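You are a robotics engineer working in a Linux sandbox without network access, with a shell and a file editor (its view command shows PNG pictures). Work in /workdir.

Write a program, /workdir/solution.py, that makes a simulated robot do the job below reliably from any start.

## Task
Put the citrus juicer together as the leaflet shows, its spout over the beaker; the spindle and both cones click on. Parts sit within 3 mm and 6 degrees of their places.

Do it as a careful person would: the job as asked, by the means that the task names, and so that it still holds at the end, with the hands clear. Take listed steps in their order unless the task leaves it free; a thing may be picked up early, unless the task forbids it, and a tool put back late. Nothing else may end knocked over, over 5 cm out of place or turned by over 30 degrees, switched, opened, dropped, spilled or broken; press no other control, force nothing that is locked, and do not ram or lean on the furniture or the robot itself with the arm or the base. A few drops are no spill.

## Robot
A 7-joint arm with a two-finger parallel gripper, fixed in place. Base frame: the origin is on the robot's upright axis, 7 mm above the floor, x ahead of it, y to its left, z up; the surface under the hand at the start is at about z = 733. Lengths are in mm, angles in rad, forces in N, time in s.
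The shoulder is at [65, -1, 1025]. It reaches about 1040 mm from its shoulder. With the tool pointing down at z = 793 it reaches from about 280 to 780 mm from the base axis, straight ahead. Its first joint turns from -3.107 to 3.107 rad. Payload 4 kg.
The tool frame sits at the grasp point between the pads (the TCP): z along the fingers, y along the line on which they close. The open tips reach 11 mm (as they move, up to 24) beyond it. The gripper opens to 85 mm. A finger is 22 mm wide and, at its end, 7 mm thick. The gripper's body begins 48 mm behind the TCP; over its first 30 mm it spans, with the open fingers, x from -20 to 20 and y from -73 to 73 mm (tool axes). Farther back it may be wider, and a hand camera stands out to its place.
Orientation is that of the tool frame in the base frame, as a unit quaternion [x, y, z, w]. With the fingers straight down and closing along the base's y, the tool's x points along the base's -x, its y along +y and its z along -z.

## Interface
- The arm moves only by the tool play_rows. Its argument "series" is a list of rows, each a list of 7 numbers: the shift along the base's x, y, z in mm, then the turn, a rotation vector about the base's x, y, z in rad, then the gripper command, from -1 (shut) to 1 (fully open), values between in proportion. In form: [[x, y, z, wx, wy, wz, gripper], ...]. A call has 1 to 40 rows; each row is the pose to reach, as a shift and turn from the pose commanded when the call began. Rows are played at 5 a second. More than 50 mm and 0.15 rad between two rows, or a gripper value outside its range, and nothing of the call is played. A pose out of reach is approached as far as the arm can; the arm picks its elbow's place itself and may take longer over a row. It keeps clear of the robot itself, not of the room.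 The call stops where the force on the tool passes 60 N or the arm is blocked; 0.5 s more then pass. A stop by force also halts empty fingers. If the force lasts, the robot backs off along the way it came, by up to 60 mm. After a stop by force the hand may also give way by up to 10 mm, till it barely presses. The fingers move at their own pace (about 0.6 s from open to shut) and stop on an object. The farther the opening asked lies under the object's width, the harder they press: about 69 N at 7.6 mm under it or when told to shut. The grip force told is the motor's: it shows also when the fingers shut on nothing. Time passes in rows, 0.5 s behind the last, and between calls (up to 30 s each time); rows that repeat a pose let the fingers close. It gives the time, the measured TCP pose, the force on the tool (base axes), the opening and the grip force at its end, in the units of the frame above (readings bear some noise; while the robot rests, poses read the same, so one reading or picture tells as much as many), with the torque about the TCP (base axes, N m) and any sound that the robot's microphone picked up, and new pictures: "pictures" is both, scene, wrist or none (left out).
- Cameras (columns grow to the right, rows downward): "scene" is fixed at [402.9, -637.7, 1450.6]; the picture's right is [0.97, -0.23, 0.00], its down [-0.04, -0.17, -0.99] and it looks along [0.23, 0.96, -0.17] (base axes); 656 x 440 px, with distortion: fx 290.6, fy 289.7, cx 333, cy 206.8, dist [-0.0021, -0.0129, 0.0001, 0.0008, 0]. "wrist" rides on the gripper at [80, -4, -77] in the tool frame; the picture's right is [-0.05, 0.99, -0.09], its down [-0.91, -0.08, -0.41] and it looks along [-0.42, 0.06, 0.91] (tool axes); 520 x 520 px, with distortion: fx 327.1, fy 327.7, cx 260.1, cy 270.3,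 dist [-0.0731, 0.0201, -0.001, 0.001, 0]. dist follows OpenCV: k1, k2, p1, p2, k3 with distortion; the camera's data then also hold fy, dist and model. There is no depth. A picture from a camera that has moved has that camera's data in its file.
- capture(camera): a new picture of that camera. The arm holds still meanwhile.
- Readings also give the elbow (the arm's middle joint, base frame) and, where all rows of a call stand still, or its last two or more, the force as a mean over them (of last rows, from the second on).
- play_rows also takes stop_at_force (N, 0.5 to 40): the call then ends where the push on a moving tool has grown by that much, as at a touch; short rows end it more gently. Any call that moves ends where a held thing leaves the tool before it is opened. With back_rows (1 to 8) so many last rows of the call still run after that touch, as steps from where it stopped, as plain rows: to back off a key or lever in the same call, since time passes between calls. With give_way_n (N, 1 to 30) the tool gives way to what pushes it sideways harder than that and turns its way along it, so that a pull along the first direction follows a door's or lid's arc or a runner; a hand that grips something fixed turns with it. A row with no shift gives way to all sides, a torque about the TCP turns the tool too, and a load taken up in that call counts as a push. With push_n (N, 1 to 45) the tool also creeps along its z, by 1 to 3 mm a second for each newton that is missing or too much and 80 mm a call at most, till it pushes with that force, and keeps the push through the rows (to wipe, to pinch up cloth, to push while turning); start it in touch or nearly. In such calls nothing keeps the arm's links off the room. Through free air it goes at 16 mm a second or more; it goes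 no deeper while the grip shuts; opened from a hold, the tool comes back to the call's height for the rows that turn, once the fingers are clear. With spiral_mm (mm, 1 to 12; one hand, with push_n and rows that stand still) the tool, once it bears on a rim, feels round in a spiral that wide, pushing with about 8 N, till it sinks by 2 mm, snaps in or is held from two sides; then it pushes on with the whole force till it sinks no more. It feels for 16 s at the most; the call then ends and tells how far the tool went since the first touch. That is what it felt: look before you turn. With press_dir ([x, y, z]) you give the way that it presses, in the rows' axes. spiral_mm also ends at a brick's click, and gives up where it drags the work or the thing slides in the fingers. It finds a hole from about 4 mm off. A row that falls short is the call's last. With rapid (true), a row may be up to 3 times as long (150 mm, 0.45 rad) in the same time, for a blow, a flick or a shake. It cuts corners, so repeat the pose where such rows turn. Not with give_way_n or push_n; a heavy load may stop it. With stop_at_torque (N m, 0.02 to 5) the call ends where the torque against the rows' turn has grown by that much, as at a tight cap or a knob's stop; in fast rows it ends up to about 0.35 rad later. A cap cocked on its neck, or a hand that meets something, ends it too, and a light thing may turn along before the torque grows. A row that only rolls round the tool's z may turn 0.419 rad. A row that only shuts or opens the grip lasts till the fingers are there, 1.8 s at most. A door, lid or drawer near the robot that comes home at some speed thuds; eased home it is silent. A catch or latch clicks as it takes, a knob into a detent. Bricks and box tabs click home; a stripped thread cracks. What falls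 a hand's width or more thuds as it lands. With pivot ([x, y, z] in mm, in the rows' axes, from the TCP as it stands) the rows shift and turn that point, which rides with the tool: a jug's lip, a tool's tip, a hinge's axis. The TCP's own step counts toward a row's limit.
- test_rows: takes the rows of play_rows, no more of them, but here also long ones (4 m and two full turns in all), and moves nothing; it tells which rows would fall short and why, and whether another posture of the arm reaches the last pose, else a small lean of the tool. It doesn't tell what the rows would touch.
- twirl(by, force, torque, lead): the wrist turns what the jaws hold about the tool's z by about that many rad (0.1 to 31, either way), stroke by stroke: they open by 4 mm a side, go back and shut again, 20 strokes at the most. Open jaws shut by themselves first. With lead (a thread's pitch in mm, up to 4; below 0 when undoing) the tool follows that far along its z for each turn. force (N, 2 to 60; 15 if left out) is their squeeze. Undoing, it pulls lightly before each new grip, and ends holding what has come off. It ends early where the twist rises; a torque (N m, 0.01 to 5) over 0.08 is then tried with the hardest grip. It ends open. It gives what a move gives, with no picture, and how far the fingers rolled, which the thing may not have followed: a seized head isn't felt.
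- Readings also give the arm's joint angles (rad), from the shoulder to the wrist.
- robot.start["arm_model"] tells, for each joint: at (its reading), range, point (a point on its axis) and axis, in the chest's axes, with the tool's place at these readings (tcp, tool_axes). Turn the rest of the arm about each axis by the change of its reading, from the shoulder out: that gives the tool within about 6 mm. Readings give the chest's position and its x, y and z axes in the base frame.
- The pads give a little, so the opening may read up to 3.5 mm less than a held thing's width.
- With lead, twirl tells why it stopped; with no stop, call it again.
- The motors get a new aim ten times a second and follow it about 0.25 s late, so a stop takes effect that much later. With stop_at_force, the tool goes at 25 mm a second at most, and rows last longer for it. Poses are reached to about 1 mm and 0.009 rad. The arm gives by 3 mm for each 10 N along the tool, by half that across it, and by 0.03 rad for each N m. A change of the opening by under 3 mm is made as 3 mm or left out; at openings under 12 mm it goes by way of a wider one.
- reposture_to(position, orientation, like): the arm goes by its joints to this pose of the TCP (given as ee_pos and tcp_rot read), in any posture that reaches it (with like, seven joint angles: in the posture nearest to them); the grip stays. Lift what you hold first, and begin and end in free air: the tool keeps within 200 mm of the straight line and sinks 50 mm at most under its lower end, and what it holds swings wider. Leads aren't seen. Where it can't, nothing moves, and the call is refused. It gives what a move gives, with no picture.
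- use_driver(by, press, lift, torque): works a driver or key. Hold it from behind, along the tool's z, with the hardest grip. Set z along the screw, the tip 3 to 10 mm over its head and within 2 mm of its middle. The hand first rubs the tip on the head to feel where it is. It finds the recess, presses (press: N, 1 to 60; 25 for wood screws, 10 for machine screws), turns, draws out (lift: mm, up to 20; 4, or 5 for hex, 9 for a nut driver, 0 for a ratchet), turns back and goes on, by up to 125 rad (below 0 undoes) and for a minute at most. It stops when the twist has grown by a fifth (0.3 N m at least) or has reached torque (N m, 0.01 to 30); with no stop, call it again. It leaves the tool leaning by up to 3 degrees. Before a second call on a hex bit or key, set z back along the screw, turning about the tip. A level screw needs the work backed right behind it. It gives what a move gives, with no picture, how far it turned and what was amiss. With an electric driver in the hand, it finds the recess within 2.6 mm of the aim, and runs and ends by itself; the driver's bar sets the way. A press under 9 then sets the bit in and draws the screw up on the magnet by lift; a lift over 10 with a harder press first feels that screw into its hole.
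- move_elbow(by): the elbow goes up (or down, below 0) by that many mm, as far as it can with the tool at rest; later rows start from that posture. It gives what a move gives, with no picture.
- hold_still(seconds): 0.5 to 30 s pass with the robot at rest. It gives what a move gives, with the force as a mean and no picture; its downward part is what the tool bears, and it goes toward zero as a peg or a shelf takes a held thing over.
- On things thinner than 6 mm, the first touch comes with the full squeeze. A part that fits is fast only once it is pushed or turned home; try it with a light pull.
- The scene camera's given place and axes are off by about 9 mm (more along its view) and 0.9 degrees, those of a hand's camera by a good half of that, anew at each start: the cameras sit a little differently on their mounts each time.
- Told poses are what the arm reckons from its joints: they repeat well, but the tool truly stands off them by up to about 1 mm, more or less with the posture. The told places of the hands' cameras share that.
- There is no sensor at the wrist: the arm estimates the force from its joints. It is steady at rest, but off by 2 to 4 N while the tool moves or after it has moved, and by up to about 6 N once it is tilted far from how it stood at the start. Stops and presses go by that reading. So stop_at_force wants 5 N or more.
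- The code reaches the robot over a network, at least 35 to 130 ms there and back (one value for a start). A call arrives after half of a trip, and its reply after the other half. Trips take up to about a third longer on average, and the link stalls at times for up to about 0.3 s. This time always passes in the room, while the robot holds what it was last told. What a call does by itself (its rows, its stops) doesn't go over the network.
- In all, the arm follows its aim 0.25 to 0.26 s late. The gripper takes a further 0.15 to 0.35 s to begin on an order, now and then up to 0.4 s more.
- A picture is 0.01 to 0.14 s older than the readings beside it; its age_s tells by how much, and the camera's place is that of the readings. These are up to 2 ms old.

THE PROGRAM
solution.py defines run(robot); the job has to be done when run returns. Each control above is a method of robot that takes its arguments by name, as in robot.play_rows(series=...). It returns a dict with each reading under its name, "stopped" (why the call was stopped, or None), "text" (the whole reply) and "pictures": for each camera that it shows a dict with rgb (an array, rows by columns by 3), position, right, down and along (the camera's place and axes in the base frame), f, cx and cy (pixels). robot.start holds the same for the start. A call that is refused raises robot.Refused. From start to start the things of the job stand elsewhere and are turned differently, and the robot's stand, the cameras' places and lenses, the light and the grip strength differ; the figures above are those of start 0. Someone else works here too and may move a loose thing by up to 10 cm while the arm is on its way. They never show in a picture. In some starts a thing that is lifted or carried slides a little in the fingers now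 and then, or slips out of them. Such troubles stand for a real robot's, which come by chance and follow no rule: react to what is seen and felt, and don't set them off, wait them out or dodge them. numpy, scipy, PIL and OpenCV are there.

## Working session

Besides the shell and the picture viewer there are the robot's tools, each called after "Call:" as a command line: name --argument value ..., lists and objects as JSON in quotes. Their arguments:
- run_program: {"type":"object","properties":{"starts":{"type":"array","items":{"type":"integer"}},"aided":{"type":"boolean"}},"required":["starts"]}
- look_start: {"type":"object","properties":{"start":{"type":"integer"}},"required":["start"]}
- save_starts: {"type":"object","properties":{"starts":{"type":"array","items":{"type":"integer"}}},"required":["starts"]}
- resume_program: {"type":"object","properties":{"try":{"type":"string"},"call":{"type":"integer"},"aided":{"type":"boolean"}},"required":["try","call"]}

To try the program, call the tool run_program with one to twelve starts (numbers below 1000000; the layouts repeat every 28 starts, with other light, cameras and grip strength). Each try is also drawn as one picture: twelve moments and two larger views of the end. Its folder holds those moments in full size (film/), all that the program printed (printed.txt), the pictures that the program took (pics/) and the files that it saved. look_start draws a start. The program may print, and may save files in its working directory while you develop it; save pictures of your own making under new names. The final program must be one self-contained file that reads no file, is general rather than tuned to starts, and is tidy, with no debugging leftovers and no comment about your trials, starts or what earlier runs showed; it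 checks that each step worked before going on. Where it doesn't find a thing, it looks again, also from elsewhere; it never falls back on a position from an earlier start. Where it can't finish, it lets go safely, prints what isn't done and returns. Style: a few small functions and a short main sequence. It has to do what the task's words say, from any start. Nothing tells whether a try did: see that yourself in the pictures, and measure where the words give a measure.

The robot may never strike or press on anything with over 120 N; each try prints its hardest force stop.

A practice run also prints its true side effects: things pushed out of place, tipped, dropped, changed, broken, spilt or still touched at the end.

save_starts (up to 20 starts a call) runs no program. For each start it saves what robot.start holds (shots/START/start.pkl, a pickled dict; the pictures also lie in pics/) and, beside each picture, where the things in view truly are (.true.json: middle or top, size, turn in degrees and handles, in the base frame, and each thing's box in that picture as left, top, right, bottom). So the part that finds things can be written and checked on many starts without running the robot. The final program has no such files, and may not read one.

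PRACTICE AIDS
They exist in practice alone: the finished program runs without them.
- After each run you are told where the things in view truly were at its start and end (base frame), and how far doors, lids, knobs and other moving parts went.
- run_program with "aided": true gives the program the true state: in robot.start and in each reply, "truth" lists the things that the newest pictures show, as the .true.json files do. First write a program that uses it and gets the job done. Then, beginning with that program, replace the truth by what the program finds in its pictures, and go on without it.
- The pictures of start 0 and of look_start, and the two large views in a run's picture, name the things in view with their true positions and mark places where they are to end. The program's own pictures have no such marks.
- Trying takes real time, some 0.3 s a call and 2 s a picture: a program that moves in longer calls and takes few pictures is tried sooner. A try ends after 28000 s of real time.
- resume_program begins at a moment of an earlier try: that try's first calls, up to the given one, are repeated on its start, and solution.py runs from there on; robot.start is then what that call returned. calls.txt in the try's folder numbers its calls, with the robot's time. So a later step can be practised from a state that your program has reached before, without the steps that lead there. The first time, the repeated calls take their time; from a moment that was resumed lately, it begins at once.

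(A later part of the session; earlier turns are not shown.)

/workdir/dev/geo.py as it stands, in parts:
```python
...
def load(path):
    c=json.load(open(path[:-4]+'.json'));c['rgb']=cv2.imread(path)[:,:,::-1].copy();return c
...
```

View /workdir/dev/m.png

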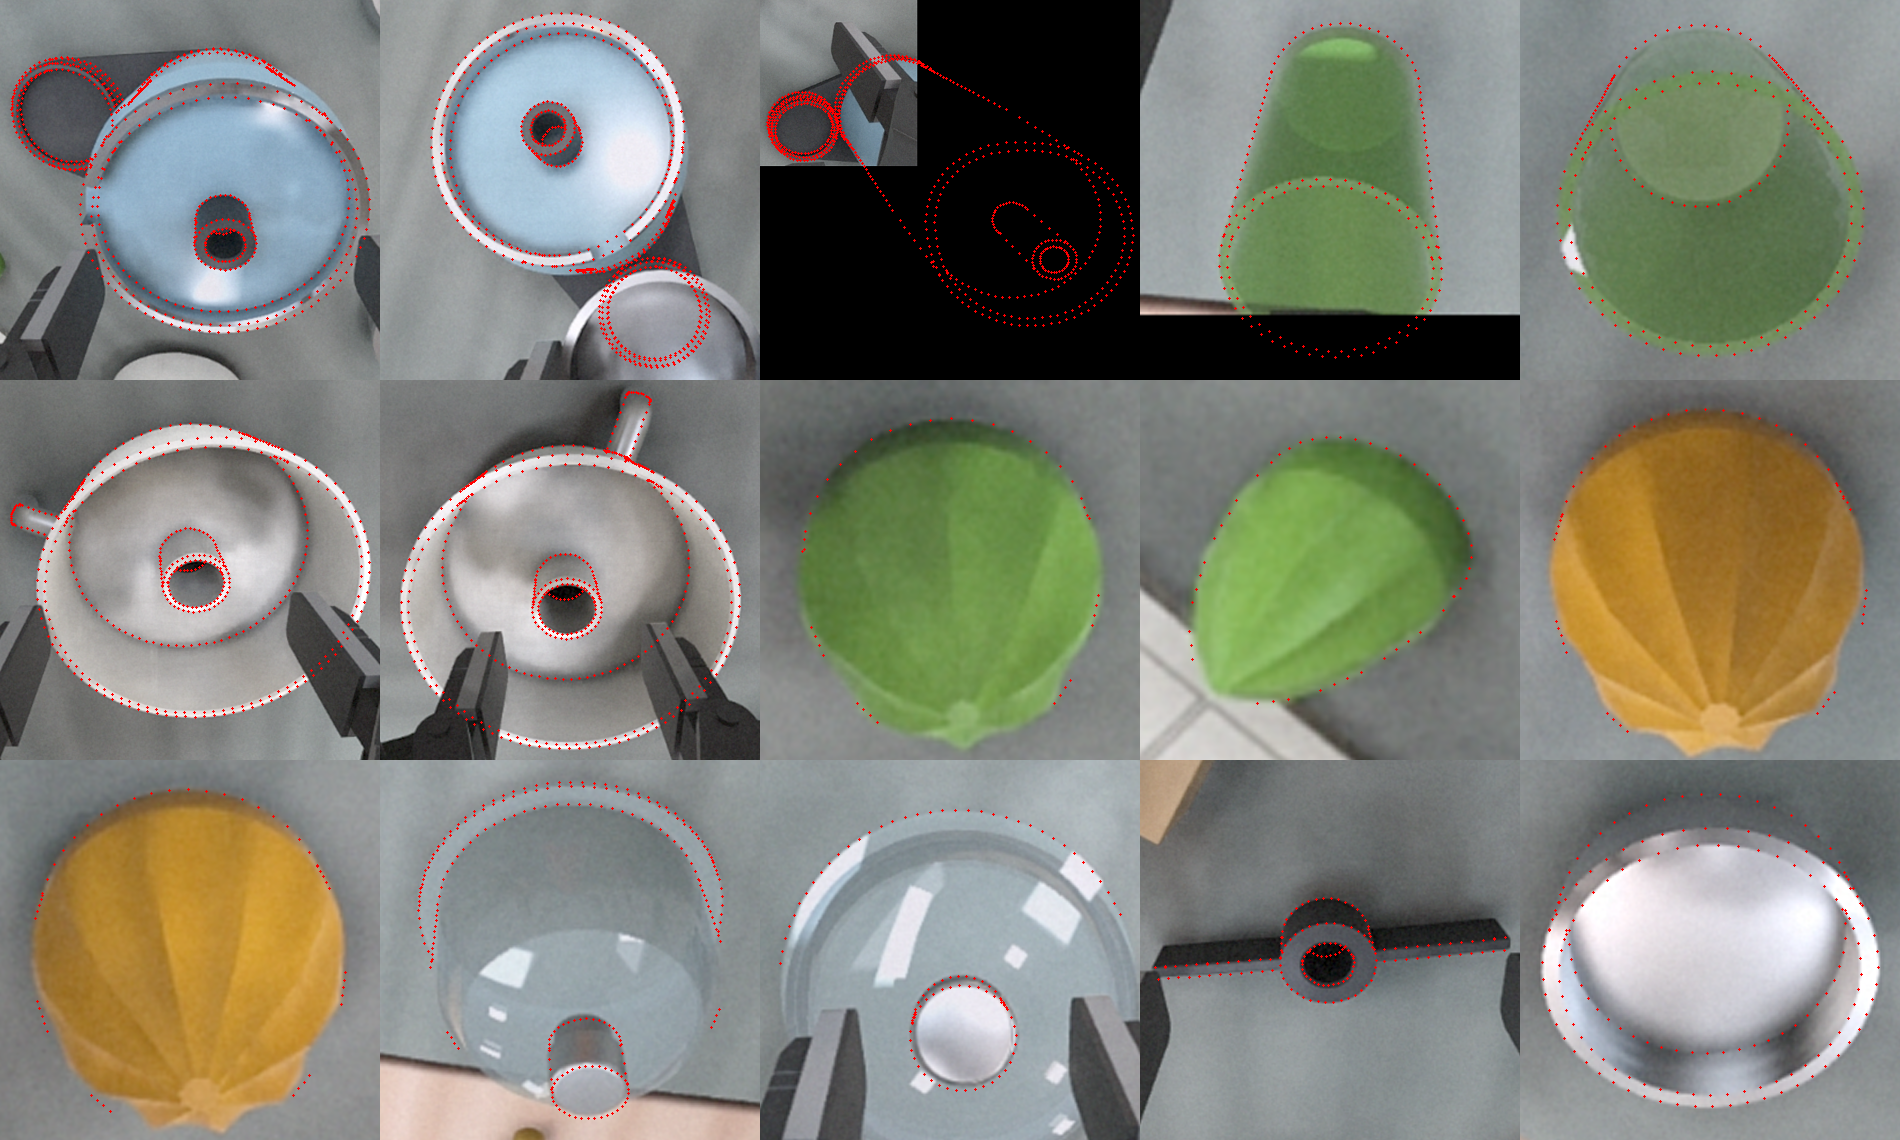

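```bash
cd /workdir && ls . dev src runs && cat src/a_geometry.py src/b_shapes.py src/d_vision.py
```

```text
.:
dev
pics
runs
shots
solution.py
src
start0

dev:
T.pkl
T2.pkl
aided1.py
c1.png
c2.png
cal4.npy
cal4.py
geo.py
hand.py
leaf.py
lib0.py
m.png
m2.png
meas.py
mont.py
ov.py
ov2.py
pole.py
prof.py
profs.py
tags.py
w1.png
w2.png

runs:
002_start1
004_start4
005_start4
006_start5
007_start4
008_start4
009_start100
009_start101
009_start102
009_start103
009_start104
009_start105
009_start106
009_start107
010_start26

src:
a_geometry.py
b_shapes.py
d_vision.py
"""Puts the citrus juicer together in the order of its leaflet.

Every part is modelled as solids of revolution and is found by matching their edges in
the hand camera's pictures. Lengths are in mm, angles in rad, poses are 4x4 matrices.
"""
from dataclasses import dataclass

import cv2
import numpy as np
from scipy.optimize import least_squares
from scipy.spatial.transform import Rotation

X, Y, UP = np.eye(3)


# ---------------------------------------------------------------- geometry

def pose_of(shift=(0, 0, 0), turn=(0, 0, 0)):
    pose = np.eye(4)
    pose[:3, :3] = cv2.Rodrigues(np.array(turn, float))[0]
    pose[:3, 3] = shift
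    return pose


def placed_at(pose, position):
    return pose_of(position - pose[:3, 3]) @ pose


def turned(pose, turn, about=None):
    about = pose[:3, 3] if about is None else about
    return pose_of(about, turn) @ pose_of(-about) @ pose


def apply(pose, points):
    return points @ pose[:3, :3].T + pose[:3, 3]


def turn_between(start, end):
    return Rotation.from_matrix(end[:3, :3] @ start[:3, :3].T).as_rotvec()


def swing(start, end):
    """The shortest turn that takes one unit vector to another."""
    normal = np.cross(start, end)
    sine = np.linalg.norm(normal)
    return normal / max(sine, 1e-9) * np.arctan2(sine, start @ end)


def level(heading):
    return np.array([np.cos(heading), np.sin(heading), np.zeros_like(heading)]).T


def heading_of(vector):
    return np.arctan2(vector[1], vector[0])


def wrap(angle):
    return (angle + np.pi) % (2 * np.pi) - np.pi


def all_round(count):
    return np.arange(count) * 2 * np.pi / count


def apart(one, other):
    return np.linalg.norm(one[:2, 3] - other[:2, 3])


def grid(half, step):
    """Level shifts that fill a square."""
    ticks = np.arange(-(half // step), half // step + 1) * step
    return np.array([(x, y, 0) for x in ticks for y in ticks], float)


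# ---------------------------------------------------------------- the parts

class Solid:
    """A solid of revolution, given by its anticlockwise outline of (radius, height) corners."""

    def __init__(self, corners, shift=(0, 0, 0), turn=(0, 0, 0)):
        self.pose = pose_of(shift, turn)
        self.inverse = np.linalg.inv(self.pose)
        self.corners = corners = np.array(corners, float)
        sides = np.roll(corners, -1, 0) - corners
        lengths = np.linalg.norm(sides, axis=1)
        slopes = sides / lengths[:, None]
        sharp = ((slopes * np.roll(slopes, 1, 0)).sum(1) < 0.7) & (corners[:, 0] > 1)
        self.creases = np.array([(r, z, angle) for r, z in corners[sharp]
                                 for angle in all_round(int(24 + r))]).reshape(-1, 3)
        self.wall = np.array([(*(corner + side * t), *slope)
                              for corner, side, slope, count in zip(corners, sides, slopes, lengths // 3)
                              for t in (np.arange(count) + 0.5) / max(count, 1)])
        section = cv2.fillPoly(np.zeros((260, 160), np.uint8), [np.int32(corners * 2 + (0.5, 4.5))], 1)
        self.section = cv2.erode(section, np.ones((3, 3))) > 0

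    def contains(self, points):
        points = apply(self.inverse, points)
        rows = np.clip(points[..., 2] * 2 + 4.5, 0, 259).astype(int)
        columns = np.clip(np.hypot(points[..., 0], points[..., 1]) * 2 + 0.5, 0, 159).astype(int)
        return self.section[rows, columns]

    def edges(self, eye):
        """Points and directions of the creases, and of the silhouette as seen from eye."""
        eye = apply(self.inverse, eye)
        r, z, dr, dz = self.wall.T
        cosine = (dz * r - dr * (z - eye[2])) / (dz * np.hypot(*eye[:2]) + 1e-9)
        r, z, dr, dz, cosine = np.c_[self.wall, cosine][(abs(cosine) < 1) & (r > 0)].T
        points, directions = [], []
        for side in (1, -1):
            outward = level(heading_of(eye) + side * np.arccos(cosine))
            points.append(outward * r[:, None] + UP * z[:, None])
            directions.append(outward * dr[:, None] + UP * dz[:, None])
        r, z, angle = self.creases.T
        points.append(level(angle) * r[:, None] + UP * z[:, None])
        directions.append(level(angle + np.pi / 2))
        return apply(self.pose, np.vstack(points)), np.vstack(directions) @ self.pose[:3, :3].T


class Shape:
    """Solids that are fixed to each other, at the nominal size."""

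    def __init__(self, *solids):
        self.solids = solids
        self.hull = np.vstack([apply(solid.pose, level(all_round(16)) * r + UP * z)
                               for solid in solids for r, z in solid.corners])
        self.radius, self.height = solids[0].corners.max(0)
        self.skin = np.vstack([level(all_round(7) + z) * r + UP * z for r, z, _, _ in solids[0].wall if r > 0])

    def in_sight(self, points, eye):
        rays = eye - points
        rays /= np.linalg.norm(rays, axis=1)[:, None]
        steps = points[:, None] + rays[:, None] * np.arange(1, 2 * self.radius + self.height, 1.5)[:, None]
        return ~np.any([solid.contains(steps).any(1) for solid in self.solids], axis=0)

    def edges(self, eye):
        points, directions = map(np.vstack, zip(*(solid.edges(eye) for solid in self.solids)))
        seen = self.in_sight(points, eye)
        return points[seen], directions[seen]


def rod(start, end, radius):
    along = np.subtract(end, start)
    length = np.linalg.norm(along)
    return Solid([(0, 0), (radius, 0), (radius, length), (0, length)], start, swing(UP, along / length))


# ---------------------------------------------------------------- seeing

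@dataclass
class Calibration:
    """What has to be measured at each start before parts can be told by their size."""
    mount: np.ndarray       # true pose of the hand camera in the frame of its told pose
    scale: float = 1.0      # size of the parts against the nominal size
    table: float = 740.0    # height of the table top


class View:
    """One picture of the hand camera."""

    def __init__(self, picture, calibration):
        self.picture, self.calibration = picture, calibration
        self.told = np.eye(4)
        self.told[:3] = np.transpose([picture[key] for key in ("right", "down", "along", "position")])
        self.image = cv2.GaussianBlur(picture["rgb"].astype(np.float32), (0, 0), 0.7)
        self.free = np.pad(np.ones(np.subtract(self.image.shape[:2], 8), np.uint8), 4)
        slope = (cv2.Sobel(self.image, -1, 1, 0) + 1j * cv2.Sobel(self.image, -1, 0, 1)) / 8
        power, doubled = (abs(slope) ** 2).sum(2), (slope ** 2).sum(2)
        self.grain = max(np.sqrt(np.median(power)), 0.7)
        real, imaginary, power = (cv2.GaussianBlur(layer, (0, 0), 0.8)
                                  for layer in (doubled.real, doubled.imag, power))
        self.edge_field = (real + 1j * imaginary) / (power + (2.5 * self.grain) ** 2)

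    def camera(self):
        return self.told @ self.calibration.mount

    def project(self, points):
        camera, lens = self.camera(), self.picture
        local = (points - camera[:3, 3]) @ camera[:3, :3]
        depth = np.maximum(local[..., 2], 1)
        x, y = np.clip(local[..., 0] / depth, -3, 3), np.clip(local[..., 1] / depth, -3, 3)
        k1, k2, p1, p2, _ = lens["dist"]
        r2 = np.minimum(x * x + y * y, 2.5)
        radial = 1 + k1 * r2 + k2 * r2 * r2
        return np.stack([lens["f"] * (x * radial + 2 * p1 * x * y + p2 * (r2 + 2 * x * x)) + lens["cx"],
                         lens["fy"] * (y * radial + 2 * p2 * x * y + p1 * (r2 + 2 * y * y)) + lens["cy"]], -1)

    def pixels(self, pose, points):
        """Where points of a shape at that pose show in the picture."""
        return self.project(apply(pose, points * self.calibration.scale))

    def index(self, pixels):
        height, width = self.free.shape
        return (np.clip(pixels[..., 1] + 0.5, 0, height - 1).astype(int),
                np.clip(pixels[..., 0] + 0.5, 0, width - 1).astype(int))

    def shows(self, points):
        return self.free[self.index(self.project(points))] > 0

    def hide(self, points):
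        """Leaves out the piece of the picture that a convex body covers."""
        outline = cv2.convexHull(np.int32(self.project(points)))
        cv2.fillConvexPoly(self.free, outline, 0)
        cv2.polylines(self.free, [outline], True, 0, 7)

    def eye(self, pose):
        return apply(np.linalg.inv(pose), self.camera()[:3, 3]) / self.calibration.scale

    def outline(self, shape, pose):
        """The edge points of a shape that are in sight: in its frame, as pixels, and their normals."""
        points, directions = shape.edges(self.eye(pose))
        pixels = self.pixels(pose, points)
        normals = (self.pixels(pose, points + 0.1 * directions) - pixels)[:, ::-1] * (1, -1)
        return points, pixels, normals / (np.linalg.norm(normals, axis=1)[:, None] + 1e-9)

    def agreement(self, shape, pose, shifts):
        """For each shift of the pose: how much of the outline lies on like edges, and how much shows."""
        points, pixels, normals = self.outline(shape, pose)
        rates = np.array([self.pixels(pose_of(axis) @ pose, points) - pixels for axis in np.eye(3)])
        where = self.index(pixels + np.tensordot(shifts, rates, 1))
        free = self.free[where]
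        votes = (self.edge_field[where] * (normals[:, 0] - 1j * normals[:, 1]) ** 2).real
        return (votes * free).mean(1), free.mean(1)

    def pairs(self, shape, pose, reach):
        """Outline points with the picture's edge about within reach pixels, its normal and a weight."""
        points, pixels, normals = self.outline(shape, pose)
        offsets = np.arange(-2 * reach - 1, 2 * reach + 1.1, 0.5)
        lines = np.float32(pixels[:, None] + offsets[:, None] * normals[:, None])
        colours = cv2.remap(self.image, lines, None, cv2.INTER_CUBIC)
        slope = np.linalg.norm(colours[:, 2:] - colours[:, :-2], axis=2)
        before, here, after = slope[:, :-2], slope[:, 1:-1], slope[:, 2:]
        peaks = (here >= before) & (here > after) & (here > 2.5 * self.grain)
        merit = peaks * np.sqrt(here) * np.exp(-0.5 * (offsets[2:-2] / reach) ** 2)
        best = np.arange(len(points)), merit.argmax(1)
        bend = np.minimum(before[best] - 2 * here[best] + after[best], -1e-6)
        found = pixels + normals * (offsets[2:-2][best[1]] + (before[best] - after[best]) / bend / 4)[:, None]
        weights = here[best] / np.hypot(here[best], 6 * self.grain)
        keep = peaks.any(1) & (self.free[self.index(pixels)] > 0)
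        return points[keep], found[keep], normals[keep], weights[keep]

    def misfit(self, pose, pairs):
        """Distances in pixels between outline points and their edges, with outliers toned down."""
        points, found, normals, weights = pairs
        gaps = ((self.pixels(pose, points) - found) * normals).sum(1)
        return weights * np.sign(gaps) * np.sqrt(np.log1p((gaps / 0.5) ** 2))

    def colours(self, points):
        return np.log(self.image[self.index(self.project(points[self.shows(points)]))] + 8)


def search(shape, views, poses, shifts):
    """Each pose at its best shift, with a score of up to 1 for its edges; the best comes first."""
    found = []
    for pose in poses:
        hull = apply(pose, shape.hull)
        results = [view.agreement(shape, pose, shifts) for view in views if view.shows(hull).mean() > 0.15]
        if results:
            votes, shown = np.sum(results, axis=0)
            scores = votes / np.maximum(shown, 0.45)
            found.append((scores.max(), pose_of(shifts[scores.argmax()]) @ pose))
    return sorted(found, key=lambda entry: -entry[0])


def refine(shape, views, pose, slack, frame=None):
    """Fits a pose to the edges; slack is how far it may shift along and turn about frame's axes."""
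    frame = pose_of(pose[:3, 3]) if frame is None else frame
    start, steps = np.linalg.inv(frame) @ pose, np.zeros(6)

    def moved(steps):
        return frame @ pose_of(*(steps * slack).reshape(2, 3)) @ start

    def misfit(steps):
        return np.concatenate([2 * steps] + [view.misfit(moved(steps), pair) for view, pair in zip(views, pairs)])

    for reach in (3, 2, 1.5, 1):
        pairs = [view.pairs(shape, moved(steps), reach) for view in views]
        steps = least_squares(misfit, steps, method="lm", max_nfev=100).x
    return moved(steps)
```

```bash
cd /workdir && cat dev/lib0.py dev/aided1.py
```

```text
import numpy as np, cv2, pickle
from scipy.spatial.transform import Rotation as Rot
AX=np.array([60.,0.])
def wrap(a): return (a+np.pi)%(2*np.pi)-np.pi
def azim(p): return np.arctan2(p[1]-AX[1],p[0]-AX[0])
def toolR(psi,lean=(0,0)):
    # lean: horizontal vector, direction in which fingers point, length=angle
    return Rot.from_rotvec([lean[1],-lean[0],0]).as_matrix()@Rot.from_euler('z',psi).as_matrix()@np.diag([1.,-1,-1])
def u(a): return np.array([np.cos(a),np.sin(a)])
class Arm:
    def __init__(s, robot):
        s.r=robot; s.last=robot.start
        s.p=np.array(robot.start['ee_pos'],float); s.R=Rot.from_quat(robot.start['tcp_rot']).as_matrix(); s.g=1.0
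        w=robot.start['pictures']['wrist']
        s.cp=s.R.T@(w['position']-s.p); s.cR=s.R.T@np.array([w['right'],w['down'],w['along']]).T
        s.log=[]
    def state(s):
        z=s.R[:,2]; a=np.arccos(min(1,-z[2])); lean=z[:2]/max(np.hypot(*z[:2]),1e-9)*a
        x=Rot.from_rotvec([lean[1],-lean[0],0]).inv().apply(s.R[:,0]); psi=np.arctan2(x[1],x[0])
        q7=s.last['joint angles'][6]; rel=q7+wrap(psi-azim(s.p)-q7)
        return np.array([np.hypot(*(s.p[:2]-AX)),azim(s.p),s.p[2],rel,*lean])
    def play(s,poses,**kw):
        rows=[[float(v) for v in (*(p-s.p),*Rot.from_matrix(R@s.R.T).as_rotvec(),s.g)] for p,R in poses]
        s.last=s.r.play_rows(series=rows,**kw)
        s.p,s.R=poses[-1]
        e=np.array(s.last['ee_pos'])-s.p
        if s.last['stopped'] and 'line' in s.last['text']:
            s.p=np.array([*s.p[:2],s.last['ee_pos'][2]])
        elif s.last['stopped'] or 'out of reach' in s.last['text']:
            kw or print('STOP',e.round(1),s.last['stopped'],[l for l in s.last['text'].split('\n') if 'reach' in l])
            s.p=np.array(s.last['ee_pos'],float); s.R=Rot.from_quat(s.last['tcp_rot']).as_matrix()
        if s.last['pictures']: s.log.append(s.last)
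        return s.last
    def go(s,p,psi,lean=(0,0),**kw):
        a=s.state(); p=np.array(p,float)
        b=np.array([np.hypot(*(p[:2]-AX)),azim(p),p[2],wrap(psi-azim(p)),*lean]); d=b-a
        n=int(np.ceil(max(1,np.linalg.norm([d[0],d[1]*max(a[0],b[0]),d[2]])/45,np.linalg.norm([d[1]+d[3],d[4],d[5]])/.13)))
        P=[(np.array([*(AX+v[0]*u(v[1])),v[2]]),toolR(v[1]+v[3],v[4:])) for v in np.linspace(a,b,n+1)[1:]]
        while len(P)>40: s.play(P[:40]); P=P[40:]
        return s.play(P,**kw)
def truth(robot): return {t['name']:t for t in robot.start['truth']}
UP=np.array([0,0,1.])
SH=np.array([62,0,1025.])
def tip(w): return np.sqrt(57**2-(w/2-5)**2)-32.5
def span(p,R): return np.linalg.norm(p-310*R[:,2]-SH)
def reachable(p,R):
    t=Rot.from_rotvec(.02*np.array([*u(azim(p)-np.pi/2),0])).as_matrix()
    for i in range(70):
        if span(p,R)<=722: break
        R=t@R
    return R
def go(s,p,psi,th,**kw):
    a=s.state(); p=np.array(p,float)
    b=np.array([np.hypot(*(p[:2]-AX)),azim(p),p[2],wrap(psi-azim(p)),*(th*u(psi))]); d=b-a
    for n in range(1,200):
        P=[(np.array([*(AX+v[0]*u(v[1])),v[2]]),toolR(v[1]+v[3],v[4:])) for v in np.linspace(a,b,n+1)[1:]]
        P=[(p,reachable(p,R)) for p,R in P]; Q=[(s.p,s.R)]+P
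        if all(np.linalg.norm(x[0]-y[0])<40 and Rot.from_matrix(x[1]@y[1].T).magnitude()<.13 for x,y in zip(P,Q)): break
    while len(P)>40: s.play(P[:40]); P=P[40:]
    return s.play(P,**kw)
def hand(w):
    e=tip(w); P=[]
    for (x0,x1),y,(z0,z1) in [((-11,11),w/2+7,(e-8,e)),((-11,11),w/2+15,(e-40,e-10)),((-20,20),w/2+31,(-60,e-45)),((-20,20),68,(-100,-65)),((62,96),16,(-115,-80)),((-67,-35),21,(-125,-85)),((30,68),46,(-165,-135))]:
        P+=[(a,b,c) for a in np.linspace(x0,x1,3) for b in np.linspace(-y,y,7) for c in np.linspace(z0,z1,3)]
    P+=[(*(42*u(a)),z) for a in np.arange(12)*np.pi/6 for z in range(-300,-90,25)]
    return np.array(P)
def clear(P,O):
    dr=np.hypot(P[:,None,0]-O[:,0],P[:,None,1]-O[:,1])-O[:,2]; dz=P[:,None,2]-O[:,3]
    return np.maximum(dr,dz).min()
# name: r,h,width,tip z,offset,seat z, tray
PARTS={'drip dish':(30,16,60,6,0,6,1),'juice beaker':(27,66,54,42,0,8,1),'seal ring':(18,10,36,2.5,0,98,0),'drive spindle':(6,82,12,52,0,100,0),
'spouted juice bowl':(64,58,29,20,0,98,0),'pulp strainer':(66,26,9,8,61.5,132,0),'pulp paddle':(50,14,26,3,0,136,0),'small lime cone':(21,42,42,3,0,150,0),'large orange cone':(29,56,58,3,0,150,0),'dust cover':(64,86,24,72,0,155,0)}
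def grasp(foot,n,S,psi,th,side):
    r,h,w,zt,off,_,_=PARTS[n]; R=toolR(psi,th*u(psi))
    return foot+UP*(zt*S+11*abs(np.sin(th))+6*np.cos(th))-R[:,2]*(tip(w*S)-6)+side*off*S*R[:,1],R
def cost(foot,n,S,psi,th,side,O):
    p,R=grasp(foot,n,S,psi,th,side); c=clear(p+hand(PARTS[n][2]*S+18)@R.T,O)
    d=max(span(p,R),span(p+UP*45,R)); rel=abs(wrap(psi-azim(p)))
    return max(0,20-c)**2/40+max(0,d-690)**2/200+100*(d>721)+max(0,290-span(p,R))+100*(rel>2.7)+.3*rel+5*abs(th)+5*max(0,-th)
def txt(r): return (r['ee_pos'],r['ft_force'],r['gripper_width'],[l for l in r['text'].split('\n') if l.split(':')[0] not in('time_s','ee_pos','tcp_rot','ft_force','ft_torque','gripper_width','gripper_force','joint angles','elbow','chest position','chest axes',"joints allow a turn about the tool's z of")])
def run(robot):
    a=Arm(robot); T=truth(robot); b=T['juicer base']; S=(b['size'][1]+T['pulp strainer']['size'][0]+T['spouted juice bowl']['size'][1])/(195+132+158); z0=b['foot_top_z'][0]
    yb=np.radians(b['yaw']-90); B=np.array(b['centre'][:2])-37.5*S*u(yb); F=B+98*S*u(yb); top=116; print('S',S,'B',B,'F',F,z0)
    def pos(n):
        c=np.array(T[n]['centre'][:2])
        return c+15*S*u(np.radians(T[n]['yaw']+90)) if 'bowl' in n else c
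    todo=list(PARTS)
    def fine(p,psi,th):
        go(a,p,psi,th); E=[]
        for i in range(4):
            e=p-a.last['ee_pos']; E.append(e.round(1).tolist())
            if i<3: a.play([(a.p,a.R)]*2)
        E.append(Rot.from_matrix(a.R@Rot.from_quat(a.last['tcp_rot']).as_matrix().T).as_rotvec().round(3).tolist())
        print(' fine',E)
    def snap(tag):
        r=robot.capture(camera='wrist'); r['tag']=tag; a.log.append(r); T.update({t['name']:t for t in r['truth']})
    for n in PARTS:
        if PARTS[n][6]: continue
        todo.remove(n); r,h,w,zt,off,zs,tray=PARTS[n]
        O=np.array([[*B,64*S,z0+top*S]]+[[*pos(m),PARTS[m][0]*S,T[m]['foot_top_z'][1]] for m in todo]+([[*pos('drive spindle'),35*S,z0+28*S]] if 'spindle' not in n else [])+([] if tray else [[*F,30*S,z0+75*S]]))
        O2=O if tray else np.array([[0,0,1,0.]])
        foot=np.array([*pos(n),T[n]['foot_top_z'][0]]); seat=np.array([*(F if tray else B),z0+zs*S])
        best=[]; H=np.arange(36)*np.pi/18
        for th in(0,.1,.2,.3,.4,.5,.6,.7,.8,-.1,-.2,-.3):
            for side in((1,-1) if off else (1,)):
                c1=np.array([cost(foot,n,S,p,th,side,O) for p in H])
                if 'paddle' in n: c1+=100*(abs(np.sin(H-np.radians(T[n]['yaw'])))>.5)
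                if 'bowl' in n:
                    d=yb-np.radians(T[n]['yaw']-90); c=c1+[cost(seat,n,S,p+d,th,side,O2) for p in H]; best.append((c.min(),th,side,H[c.argmin()],H[c.argmin()]+d))
                else:
                    c2=np.array([cost(seat,n,S,p,th,side,O2) for p in H]); best.append((c1.min()+c2.min(),th,side,H[c1.argmin()],H[c2.argmin()]))
        c,th,side,p1,p2=min(best); print('==',n,np.round([c,th,side,p1,p2],2))
        g,_=grasp(foot,n,S,p1,th,side); q,_=grasp(seat,n,S,p2,th,side); zc=g[2]-foot[2]+z0+top*S+25
        a.g=opn=min(1,(w*S+18)/42.5-1)
        go(a,[*g[:2],max(zc,a.p[2])],p1,th); go(a,g+UP*((h-zt)*S+10),p1,th); snap(n+' near')
        foot[:2]=pos(n); g,_=grasp(foot,n,S,p1,th,side); go(a,g+UP*((h-zt)*S+10),p1,th)
        go(a,g,p1,th,stop_at_force=10)
        a.g=-1 if n not in('seal ring','juice beaker') else (w*S-5)/42.5-1
        print(' grip',txt(a.play([(a.p,a.R)]*2)),a.last['gripper_force']); snap(n+' grip')
        go(a,g+UP*40,p1,th); print(' lift',txt(go(a,[*g[:2],zc],p1,th))); snap(n+' lift'); go(a,[*q[:2],zc],p2,th); snap(n+' hover')
        e=np.r_[pos(n),T[n]['foot_top_z'][0]]-a.last['ee_pos']-(seat-q); print(' inhand',e.round(1),T[n]['tilt'],a.last['joint angles'])
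        if np.linalg.norm(e)>30: continue
        if np.hypot(*e[:2])>1.3: q[:2]-=e[:2]
        entry=((9 if 'dish' in n else 22) if tray else top)-zs
        fine(q+UP*(entry*S+4),p2,th); snap(n+' entry')
        r=a.play([(a.p-UP*d,a.R) for d in np.linspace(0,entry*S+14,8)[1:]],stop_at_force=8); print(' down',round((r['ee_pos'][2]-q[2])/S+zs,1),txt(r))
        if 'cone' in n or 'spindle' in n or r['ee_pos'][2]-q[2]>6:
            for i in range(16):
                r=a.play([(a.p-UP*2,a.R)],pictures='none'); print(' push',round((r['ee_pos'][2]-q[2])/S+zs,1),txt(r))
                if r['ft_force'][2]>(46 if 'cone' in n or 'spindle' in n else 10): break
            r=a.play([(np.array([*a.p[:2],r['ee_pos'][2]]),a.R)]*2); print(' after',txt(r))
        a.g=opn; a.play([(a.p,a.R)]*2)
        if not tray: top=max(top,zs+h)
        go(a,[*a.p[:2],a.p[2]+45],p2,th); print(' err',(a.p-a.last['ee_pos']).round(1)); go(a,[*q[:2],max(a.p[2]+1,z0+top*S+50)],p2,th); snap(n+' placed')
        print(' placed',((pos(n)-B)@np.array([u(yb),u(yb+np.pi/2)]).T/S).round(1),((np.array(T[n]['foot_top_z'])-z0)/S).round(1),T[n]['tilt'],T[n]['yaw'],T['juicer base']['centre'])
    pickle.dump(a.log,open('log.pkl','wb'))
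```

```bash
cd /workdir && cat dev/profs.py dev/prof.py dev/geo.py dev/tags.py dev/mont.py
```

```text
base=Shape(Solid([(0,0),(60,0),(60,7),(58,7),(58,75),(55.5,98),(55.5,106),(51,106),(51,98),(11,98),(11,116),(7.2,116),(7.2,98),(0,98)]),
 Solid([(0,0),(37,0),(37,7),(34.5,7),(34.5,12),(31,12),(31,7),(0,7)],(98,0,0)))
dish=Shape(Solid([(0,0),(30,0),(30,16),(27,16),(27,4),(0,4)]))
beaker=Shape(Solid([(0,0),(25,0),(27,66),(25,66),(23,4),(0,4)]))
bowl=Shape(Solid([(12,10),(46,10),(46,0),(50,0),(50,10),(64,10),(64,58),(61,58),(61,14),(14.5,14),(14.5,42),(12,42)]),rod((64,0,20),(88,0,16),5))
lime=Shape(Solid([(0,0),(21,0),(21,8),(18,20),(13,31),(6.5,39),(2,42),(0,42)]))
orange=Shape(Solid([(0,0),(29,0),(29,15),(25,30),(18,43),(9,52),(2.5,56),(0,56)]))
cover=Shape(Solid([(0,0),(56,0),(56,6),(64,6),(64,9),(56,9),(55,45),(48,56),(32,65),(12,69),(12,86),(0,86)]))
paddle=Shape(Solid([(7,0),(13,0),(13,14),(7,14)]),*[rod((14*a,y,12),(50*a,y,12),.01) for a in(1,-1) for y in(2,-2)])
import sys,pickle,glob,json
exec(''.join(open('../src/'+f).read() for f in('a_geometry.py','b_shapes.py','d_vision.py')))
from geo import load
cal=np.load('cal4.npy');C=Calibration(pose_of(cal[:3],cal[3:]/300),1.007,745.2)
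def V(n): return View(load(f'../runs/005_start4/pics/{n:03d}_wrist.png'),C)
L={r['tag']:r for r in pickle.load(open('../runs/007_start4/log.pkl','rb'))}
def W(t): return View(L[t]['pictures']['wrist'],C)
exec(open('profs.py').read())
def P(x,y,a=0,z=0): return pose_of((x,y,C.table+z),UP*np.radians(a))
def draw(v,sh,pose,sz=380,skip=1):
    _,a,_=v.outline(sh,pose);m=(a.min(0)+a.max(0))/2;k=sz/2/(np.ptp(a,axis=0).max()/2+10)
    im=cv2.warpAffine(v.picture['rgb'],np.array([[k,0,sz/2-k*m[0]],[0,k,sz/2-k*m[1]]]),(sz,sz),flags=cv2.INTER_CUBIC);im=((im/255)**.7*255).astype(np.uint8)
    for p in (a[::skip]-m)*k+sz/2: cv2.circle(im,tuple(np.round(p).astype(int)),1,(255,0,0),-1)
    return im
J=[(base,P(442.4,-209.2,-46),[V(3),W('drip dish hover'),V(69)]),(beaker,P(444,-633),[V(63),W('juice beaker near')]),(bowl,P(617.6,-19.2,-23),[V(23),W('spouted juice bowl near')]),(lime,P(662,-237),[W('small lime cone near'),V(3)]),(orange,P(548,-470),[V(42),W('large orange cone near')]),(cover,P(591,-614),[V(48),W('dust cover near')]),(paddle,P(453.8,-501,9),[V(60)]),(dish,P(292.5,-225.6),[V(10)])]
out=[]
for sh,p,vs in J:
    for v in vs:
        q=refine(sh,[v],p,np.array([1,1,.01,1e-4,1e-4,.01]));out.append(draw(v,sh,q))
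cv2.imwrite('m.png',np.vstack([np.hstack(out[i:i+5]) for i in range(0,15,5)])[:,:,::-1])
import numpy as np,cv2,pickle,json,glob
from scipy.spatial.transform import Rotation as Rot
from scipy.optimize import least_squares
def load(path):
    c=json.load(open(path[:-4]+'.json'));c['rgb']=cv2.imread(path)[:,:,::-1].copy();return c
def campose(c,cal):
    R=np.array([c['right'],c['down'],c['along']]).T
    return np.array(c['position'])+R@cal[:3],R@Rot.from_rotvec(np.array(cal[3:])/300).as_matrix()
def proj(c,P,cal=np.zeros(6)):
    p,R=campose(c,cal);q=(P-p)@R
    x=q[...,0]/q[...,2];y=q[...,1]/q[...,2];r=x*x+y*y;k=c['dist'];d=1+k[0]*r+k[1]*r*r
    return np.stack([c['f']*(x*d+2*k[2]*x*y+k[3]*(r+2*x*x))+c['cx'],c['fy']*(y*d+k[2]*(r+2*y*y)+2*k[3]*x*y)+c['cy']],-1)
def ray(c,uv,cal):
    p,R=campose(c,cal);K=np.array([[c['f'],0,c['cx']],[0,c['fy'],c['cy']],[0,0,1]])
    n=cv2.undistortPoints(np.array(uv,float).reshape(-1,1,2),K,np.array(c['dist'],float))[:,0]
    return p,np.c_[n,np.ones(len(n))]@R.T
A=np.linspace(0,2*np.pi,72,endpoint=False)
def circ(x,y,z,r,a=A): return np.c_[x+r*np.cos(a),y+r*np.sin(a),z+0*a]
def ortho(c,cal,x,y,z,half,res):
    g=np.arange(-half,half+1e-6,res);X,Y=np.meshgrid(g,-g)
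    return cv2.remap(c['rgb'],proj(c,np.stack([X+x,Y+y,z+0*X],-1),cal).astype(np.float32),None,cv2.INTER_CUBIC)
def edges(c,uv,n,w):
    if 'sm' not in c: c['sm']=cv2.GaussianBlur(np.sqrt(c['rgb'].astype(np.float32))*16,(0,0),.7)
    t=np.arange(-w-1,w+1.01,.5);P=(uv[:,None]+t[None,:,None]*n[:,None]).astype(np.float32)
    v=cv2.remap(c['sm'],P,None,cv2.INTER_CUBIC,borderMode=cv2.BORDER_REPLICATE)
    g=np.linalg.norm(v[:,2:]-v[:,:-2],axis=2);t=t[1:-1]
    pk=(g[:,1:-1]>=g[:,2:])&(g[:,1:-1]>=g[:,:-2]);i=(g[:,1:-1]*pk).argmax(1)+1;k=np.arange(len(i))
    a,b,d=g[k,i-1],g[k,i],g[k,i+1];o=t[i]+.25*(a-d)/np.minimum(a-2*b+d,-1e-6)
    ok=pk.any(1)&(b>5)&(uv>3).all(1)&(uv<516).all(1)
    return uv+np.where(ok,o,0)[:,None]*n,ok
import sys,pickle,cv2,numpy as np,re
L=pickle.load(open(sys.argv[1]+'/log.pkl','rb'));n=int(sys.argv[3]);sz=int(sys.argv[4]);out=[]
for r in L:
    if re.search(sys.argv[2],r.get('tag','')):
        a=cv2.resize(r['pictures']['wrist']['rgb'],(sz,sz),interpolation=cv2.INTER_AREA);cv2.putText(a,r['tag'],(3,14),0,.5,(255,255,0),1);out.append(a)
while len(out)%n:out.append(out[0]*0)
cv2.imwrite('m.png',np.vstack([np.hstack(out[i:i+n]) for i in range(0,len(out),n)])[:,:,::-1])
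import sys,cv2,numpy as np
out,n,sc=sys.argv[1],int(sys.argv[2]),float(sys.argv[3])
L=[]
for f in sys.argv[4:]:
    a=cv2.imread(f); a=cv2.resize(a,None,fx=sc,fy=sc,interpolation=cv2.INTER_AREA if sc<1 else cv2.INTER_CUBIC)
    if L and a.shape!=L[0].shape: a=cv2.resize(a,L[0].shape[1::-1])
    cv2.putText(a,f.split('/')[-1][:12],(3,14),0,.5,(0,255,255),1);L.append(a)
while len(L)%n:L.append(np.zeros_like(L[0]))
cv2.imwrite(out,np.vstack([np.hstack(L[i:i+n]) for i in range(0,len(L),n)]))
```

```bash
cd /workdir/dev && python tags.py ../runs/009_start100 'survey|cal' 5 380 && cat ../runs/009_start100/calls.txt | head -50; ls ../runs/009_start100; python -c "
import pickle
L=pickle.load(open('../runs/009_start100/log.pkl','rb'))
print(L[0].keys()); print(L[1].keys()); print(L[1]['text']); print(L[0]['truth']); print({k:v for k,v in L[1]['pictures']['wrist'].items() if k!='rgb'})"
```

```text
1 2.8 s play_rows
2 3.7 s play_rows
3 5.6 s play_rows
4 6.6 s play_rows
5 9.2 s play_rows
6 10.9 s play_rows
7 13.4 s play_rows
8 15.1 s play_rows
9 17.7 s play_rows
10 19.4 s play_rows
11 21.9 s play_rows
12 23.7 s play_rows
13 26.2 s play_rows
14 27.9 s play_rows
15 29.7 s play_rows
16 30.7 s play_rows
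17 32.6 s play_rows
18 33.7 s play_rows
19 43.1 s play_rows
20 44.6 s play_rows
21 46.3 s play_rows
22 48.9 s play_rows
23 49.9 s play_rows
24 52.7 s play_rows
25 53.6 s play_rows
26 56.6 s play_rows
27 57.6 s play_rows
28 60.4 s play_rows
29 61.4 s play_rows
30 66.8 s play_rows
31 67.8 s play_rows
calls.txt
film
film.png
log.pkl
pics
printed.txt
solution.py
dict_keys(['stopped', 'text', 'time_s', 'ee_pos', 'tcp_rot', 'ft_force', 'ft_torque', 'gripper_width', 'gripper_force', 'joint angles', 'elbow', 'chest position', 'chest axes', 'truth', 'pictures', 'arm_model'])
dict_keys(['stopped', 'text', 'time_s', 'ee_pos', 'tcp_rot', 'ft_force', 'mean force', 'ft_torque', 'gripper_width', 'gripper_force', 'joint angles', 'elbow', "joints allow a turn about the tool's z of", 'chest position', 'chest axes', 'truth', 'pictures', 'tag'])
time_s: 3.7
ee_pos: [-94.1, -422.9, 1099.8]
tcp_rot: [-0.551, 0.789, -0.157, -0.223]
ft_force: [-0.8, 0.2, -0.1]
mean force: [-0.91, 0.08, -0.06]
ft_torque: [-0.03, -0.3, 0.01]
gripper_width: 85.3
gripper_force: 0.0
joint angles: [-1.822, -0.04, 0.098, 1.876, 0.003, 0.754, -0.002]
elbow: [59.1, 17.0, 1444.8]
joints allow a turn about the tool's z of: [2.967, -2.967]
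chest position: [-0.2, -0.1, 1024.7]
chest axes: [[1.0, 0.0, 0.0], [0.0, 1.0, 0.0], [0.0, 0.0, 1.0]]
[{'name': 'juicer base', 'centre': [347.0, -447.0, 797.0], 'size': [120.0, 196.0, 116.0], 'yaw': -115.0, 'tilt': 0, 'foot_top_z': [739.0, 855.0]}, {'name': 'drip dish', 'centre': [186.0, -332.0, 747.0], 'size': [60.0, 60.0, 16.0], 'yaw': 105.0, 'tilt': 0, 'foot_top_z': [739.0, 755.0]}, {'name': 'juice beaker', 'centre': [223.0, -541.0, 772.0], 'size': [54.0, 53.0, 66.0], 'yaw': 106.0, 'tilt': 0, 'foot_top_z': [739.0, 805.0]}, {'name': 'seal ring', 'centre': [438.0, -388.0, 744.0], 'size': [36.0, 34.0, 10.0], 'yaw': -104.0, 'tilt': 0, 'foot_top_z': [739.0, 749.0]}, {'name': 'spouted juice bowl', 'centre': [201.0, -796.0, 768.0], 'size': [128.0, 158.0, 58.0], 'yaw': 13.0, 'tilt': 0, 'foot_top_z': [739.0, 797.0]}, {'name': 'pulp strainer', 'centre': [428.0, -182.0, 752.0], 'size': [132.0, 132.0, 26.0], 'yaw': -54.0, 'tilt': 0, 'foot_top_z': [739.0, 765.0]}, {'name': 'pulp paddle', 'centre': [189.0, -682.0, 746.0], 'size': [100.0, 26.0, 14.0], 'yaw': 27.0, 'tilt': 0, 'foot_top_z': [739.0, 753.0]}, {'name': 'dust cover', 'centre': [620.0, -242.0, 782.0], 'size': [128.0, 128.0, 86.0], 'yaw': -133.0, 'tilt': 0, 'foot_top_z': [739.0, 825.0]}, {'name': 'drive spindle', 'centre': [27.0, -480.0, 784.0], 'size': [12.0, 12.0, 82.0], 'yaw': 88.0, 'tilt': 0, 'foot_top_z': [743.0, 825.0]}, {'name': 'small lime cone', 'centre': [350.0, -610.0, 760.0], 'size': [42.0, 40.0, 42.0], 'yaw': 160.0, 'tilt': 0, 'foot_top_z': [739.0, 781.0]}, {'name': 'large orange cone', 'centre': [428.0, -575.0, 767.0], 'size': [58.0, 58.0, 56.0], 'yaw': -117.0, 'tilt': 0, 'foot_top_z': [739.0, 795.0]}, {'name': 'spindle block', 'centre': [27.0, -480.0, 753.0], 'size': [50.0, 50.0, 28.0], 'yaw': -144.0, 'tilt':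 0, 'foot_top_z': [739.0, 767.0]}]
{'position': array([ -98. , -450.8, 1210.6]), 'right': array([-0.9368,  0.3489,  0.0284]), 'down': array([ 0.3437,  0.932 , -0.1154]), 'along': array([-0.0667, -0.0982, -0.993 ]), 'f': 312.2, 'cx': 259.4, 'cy': 256.4, 'fy': 313.6, 'dist': array([-0.0381,  0.0142,  0.0014, -0.0024,  0.    ]), 'model': 'radial', 'age_s': 0.095}
```

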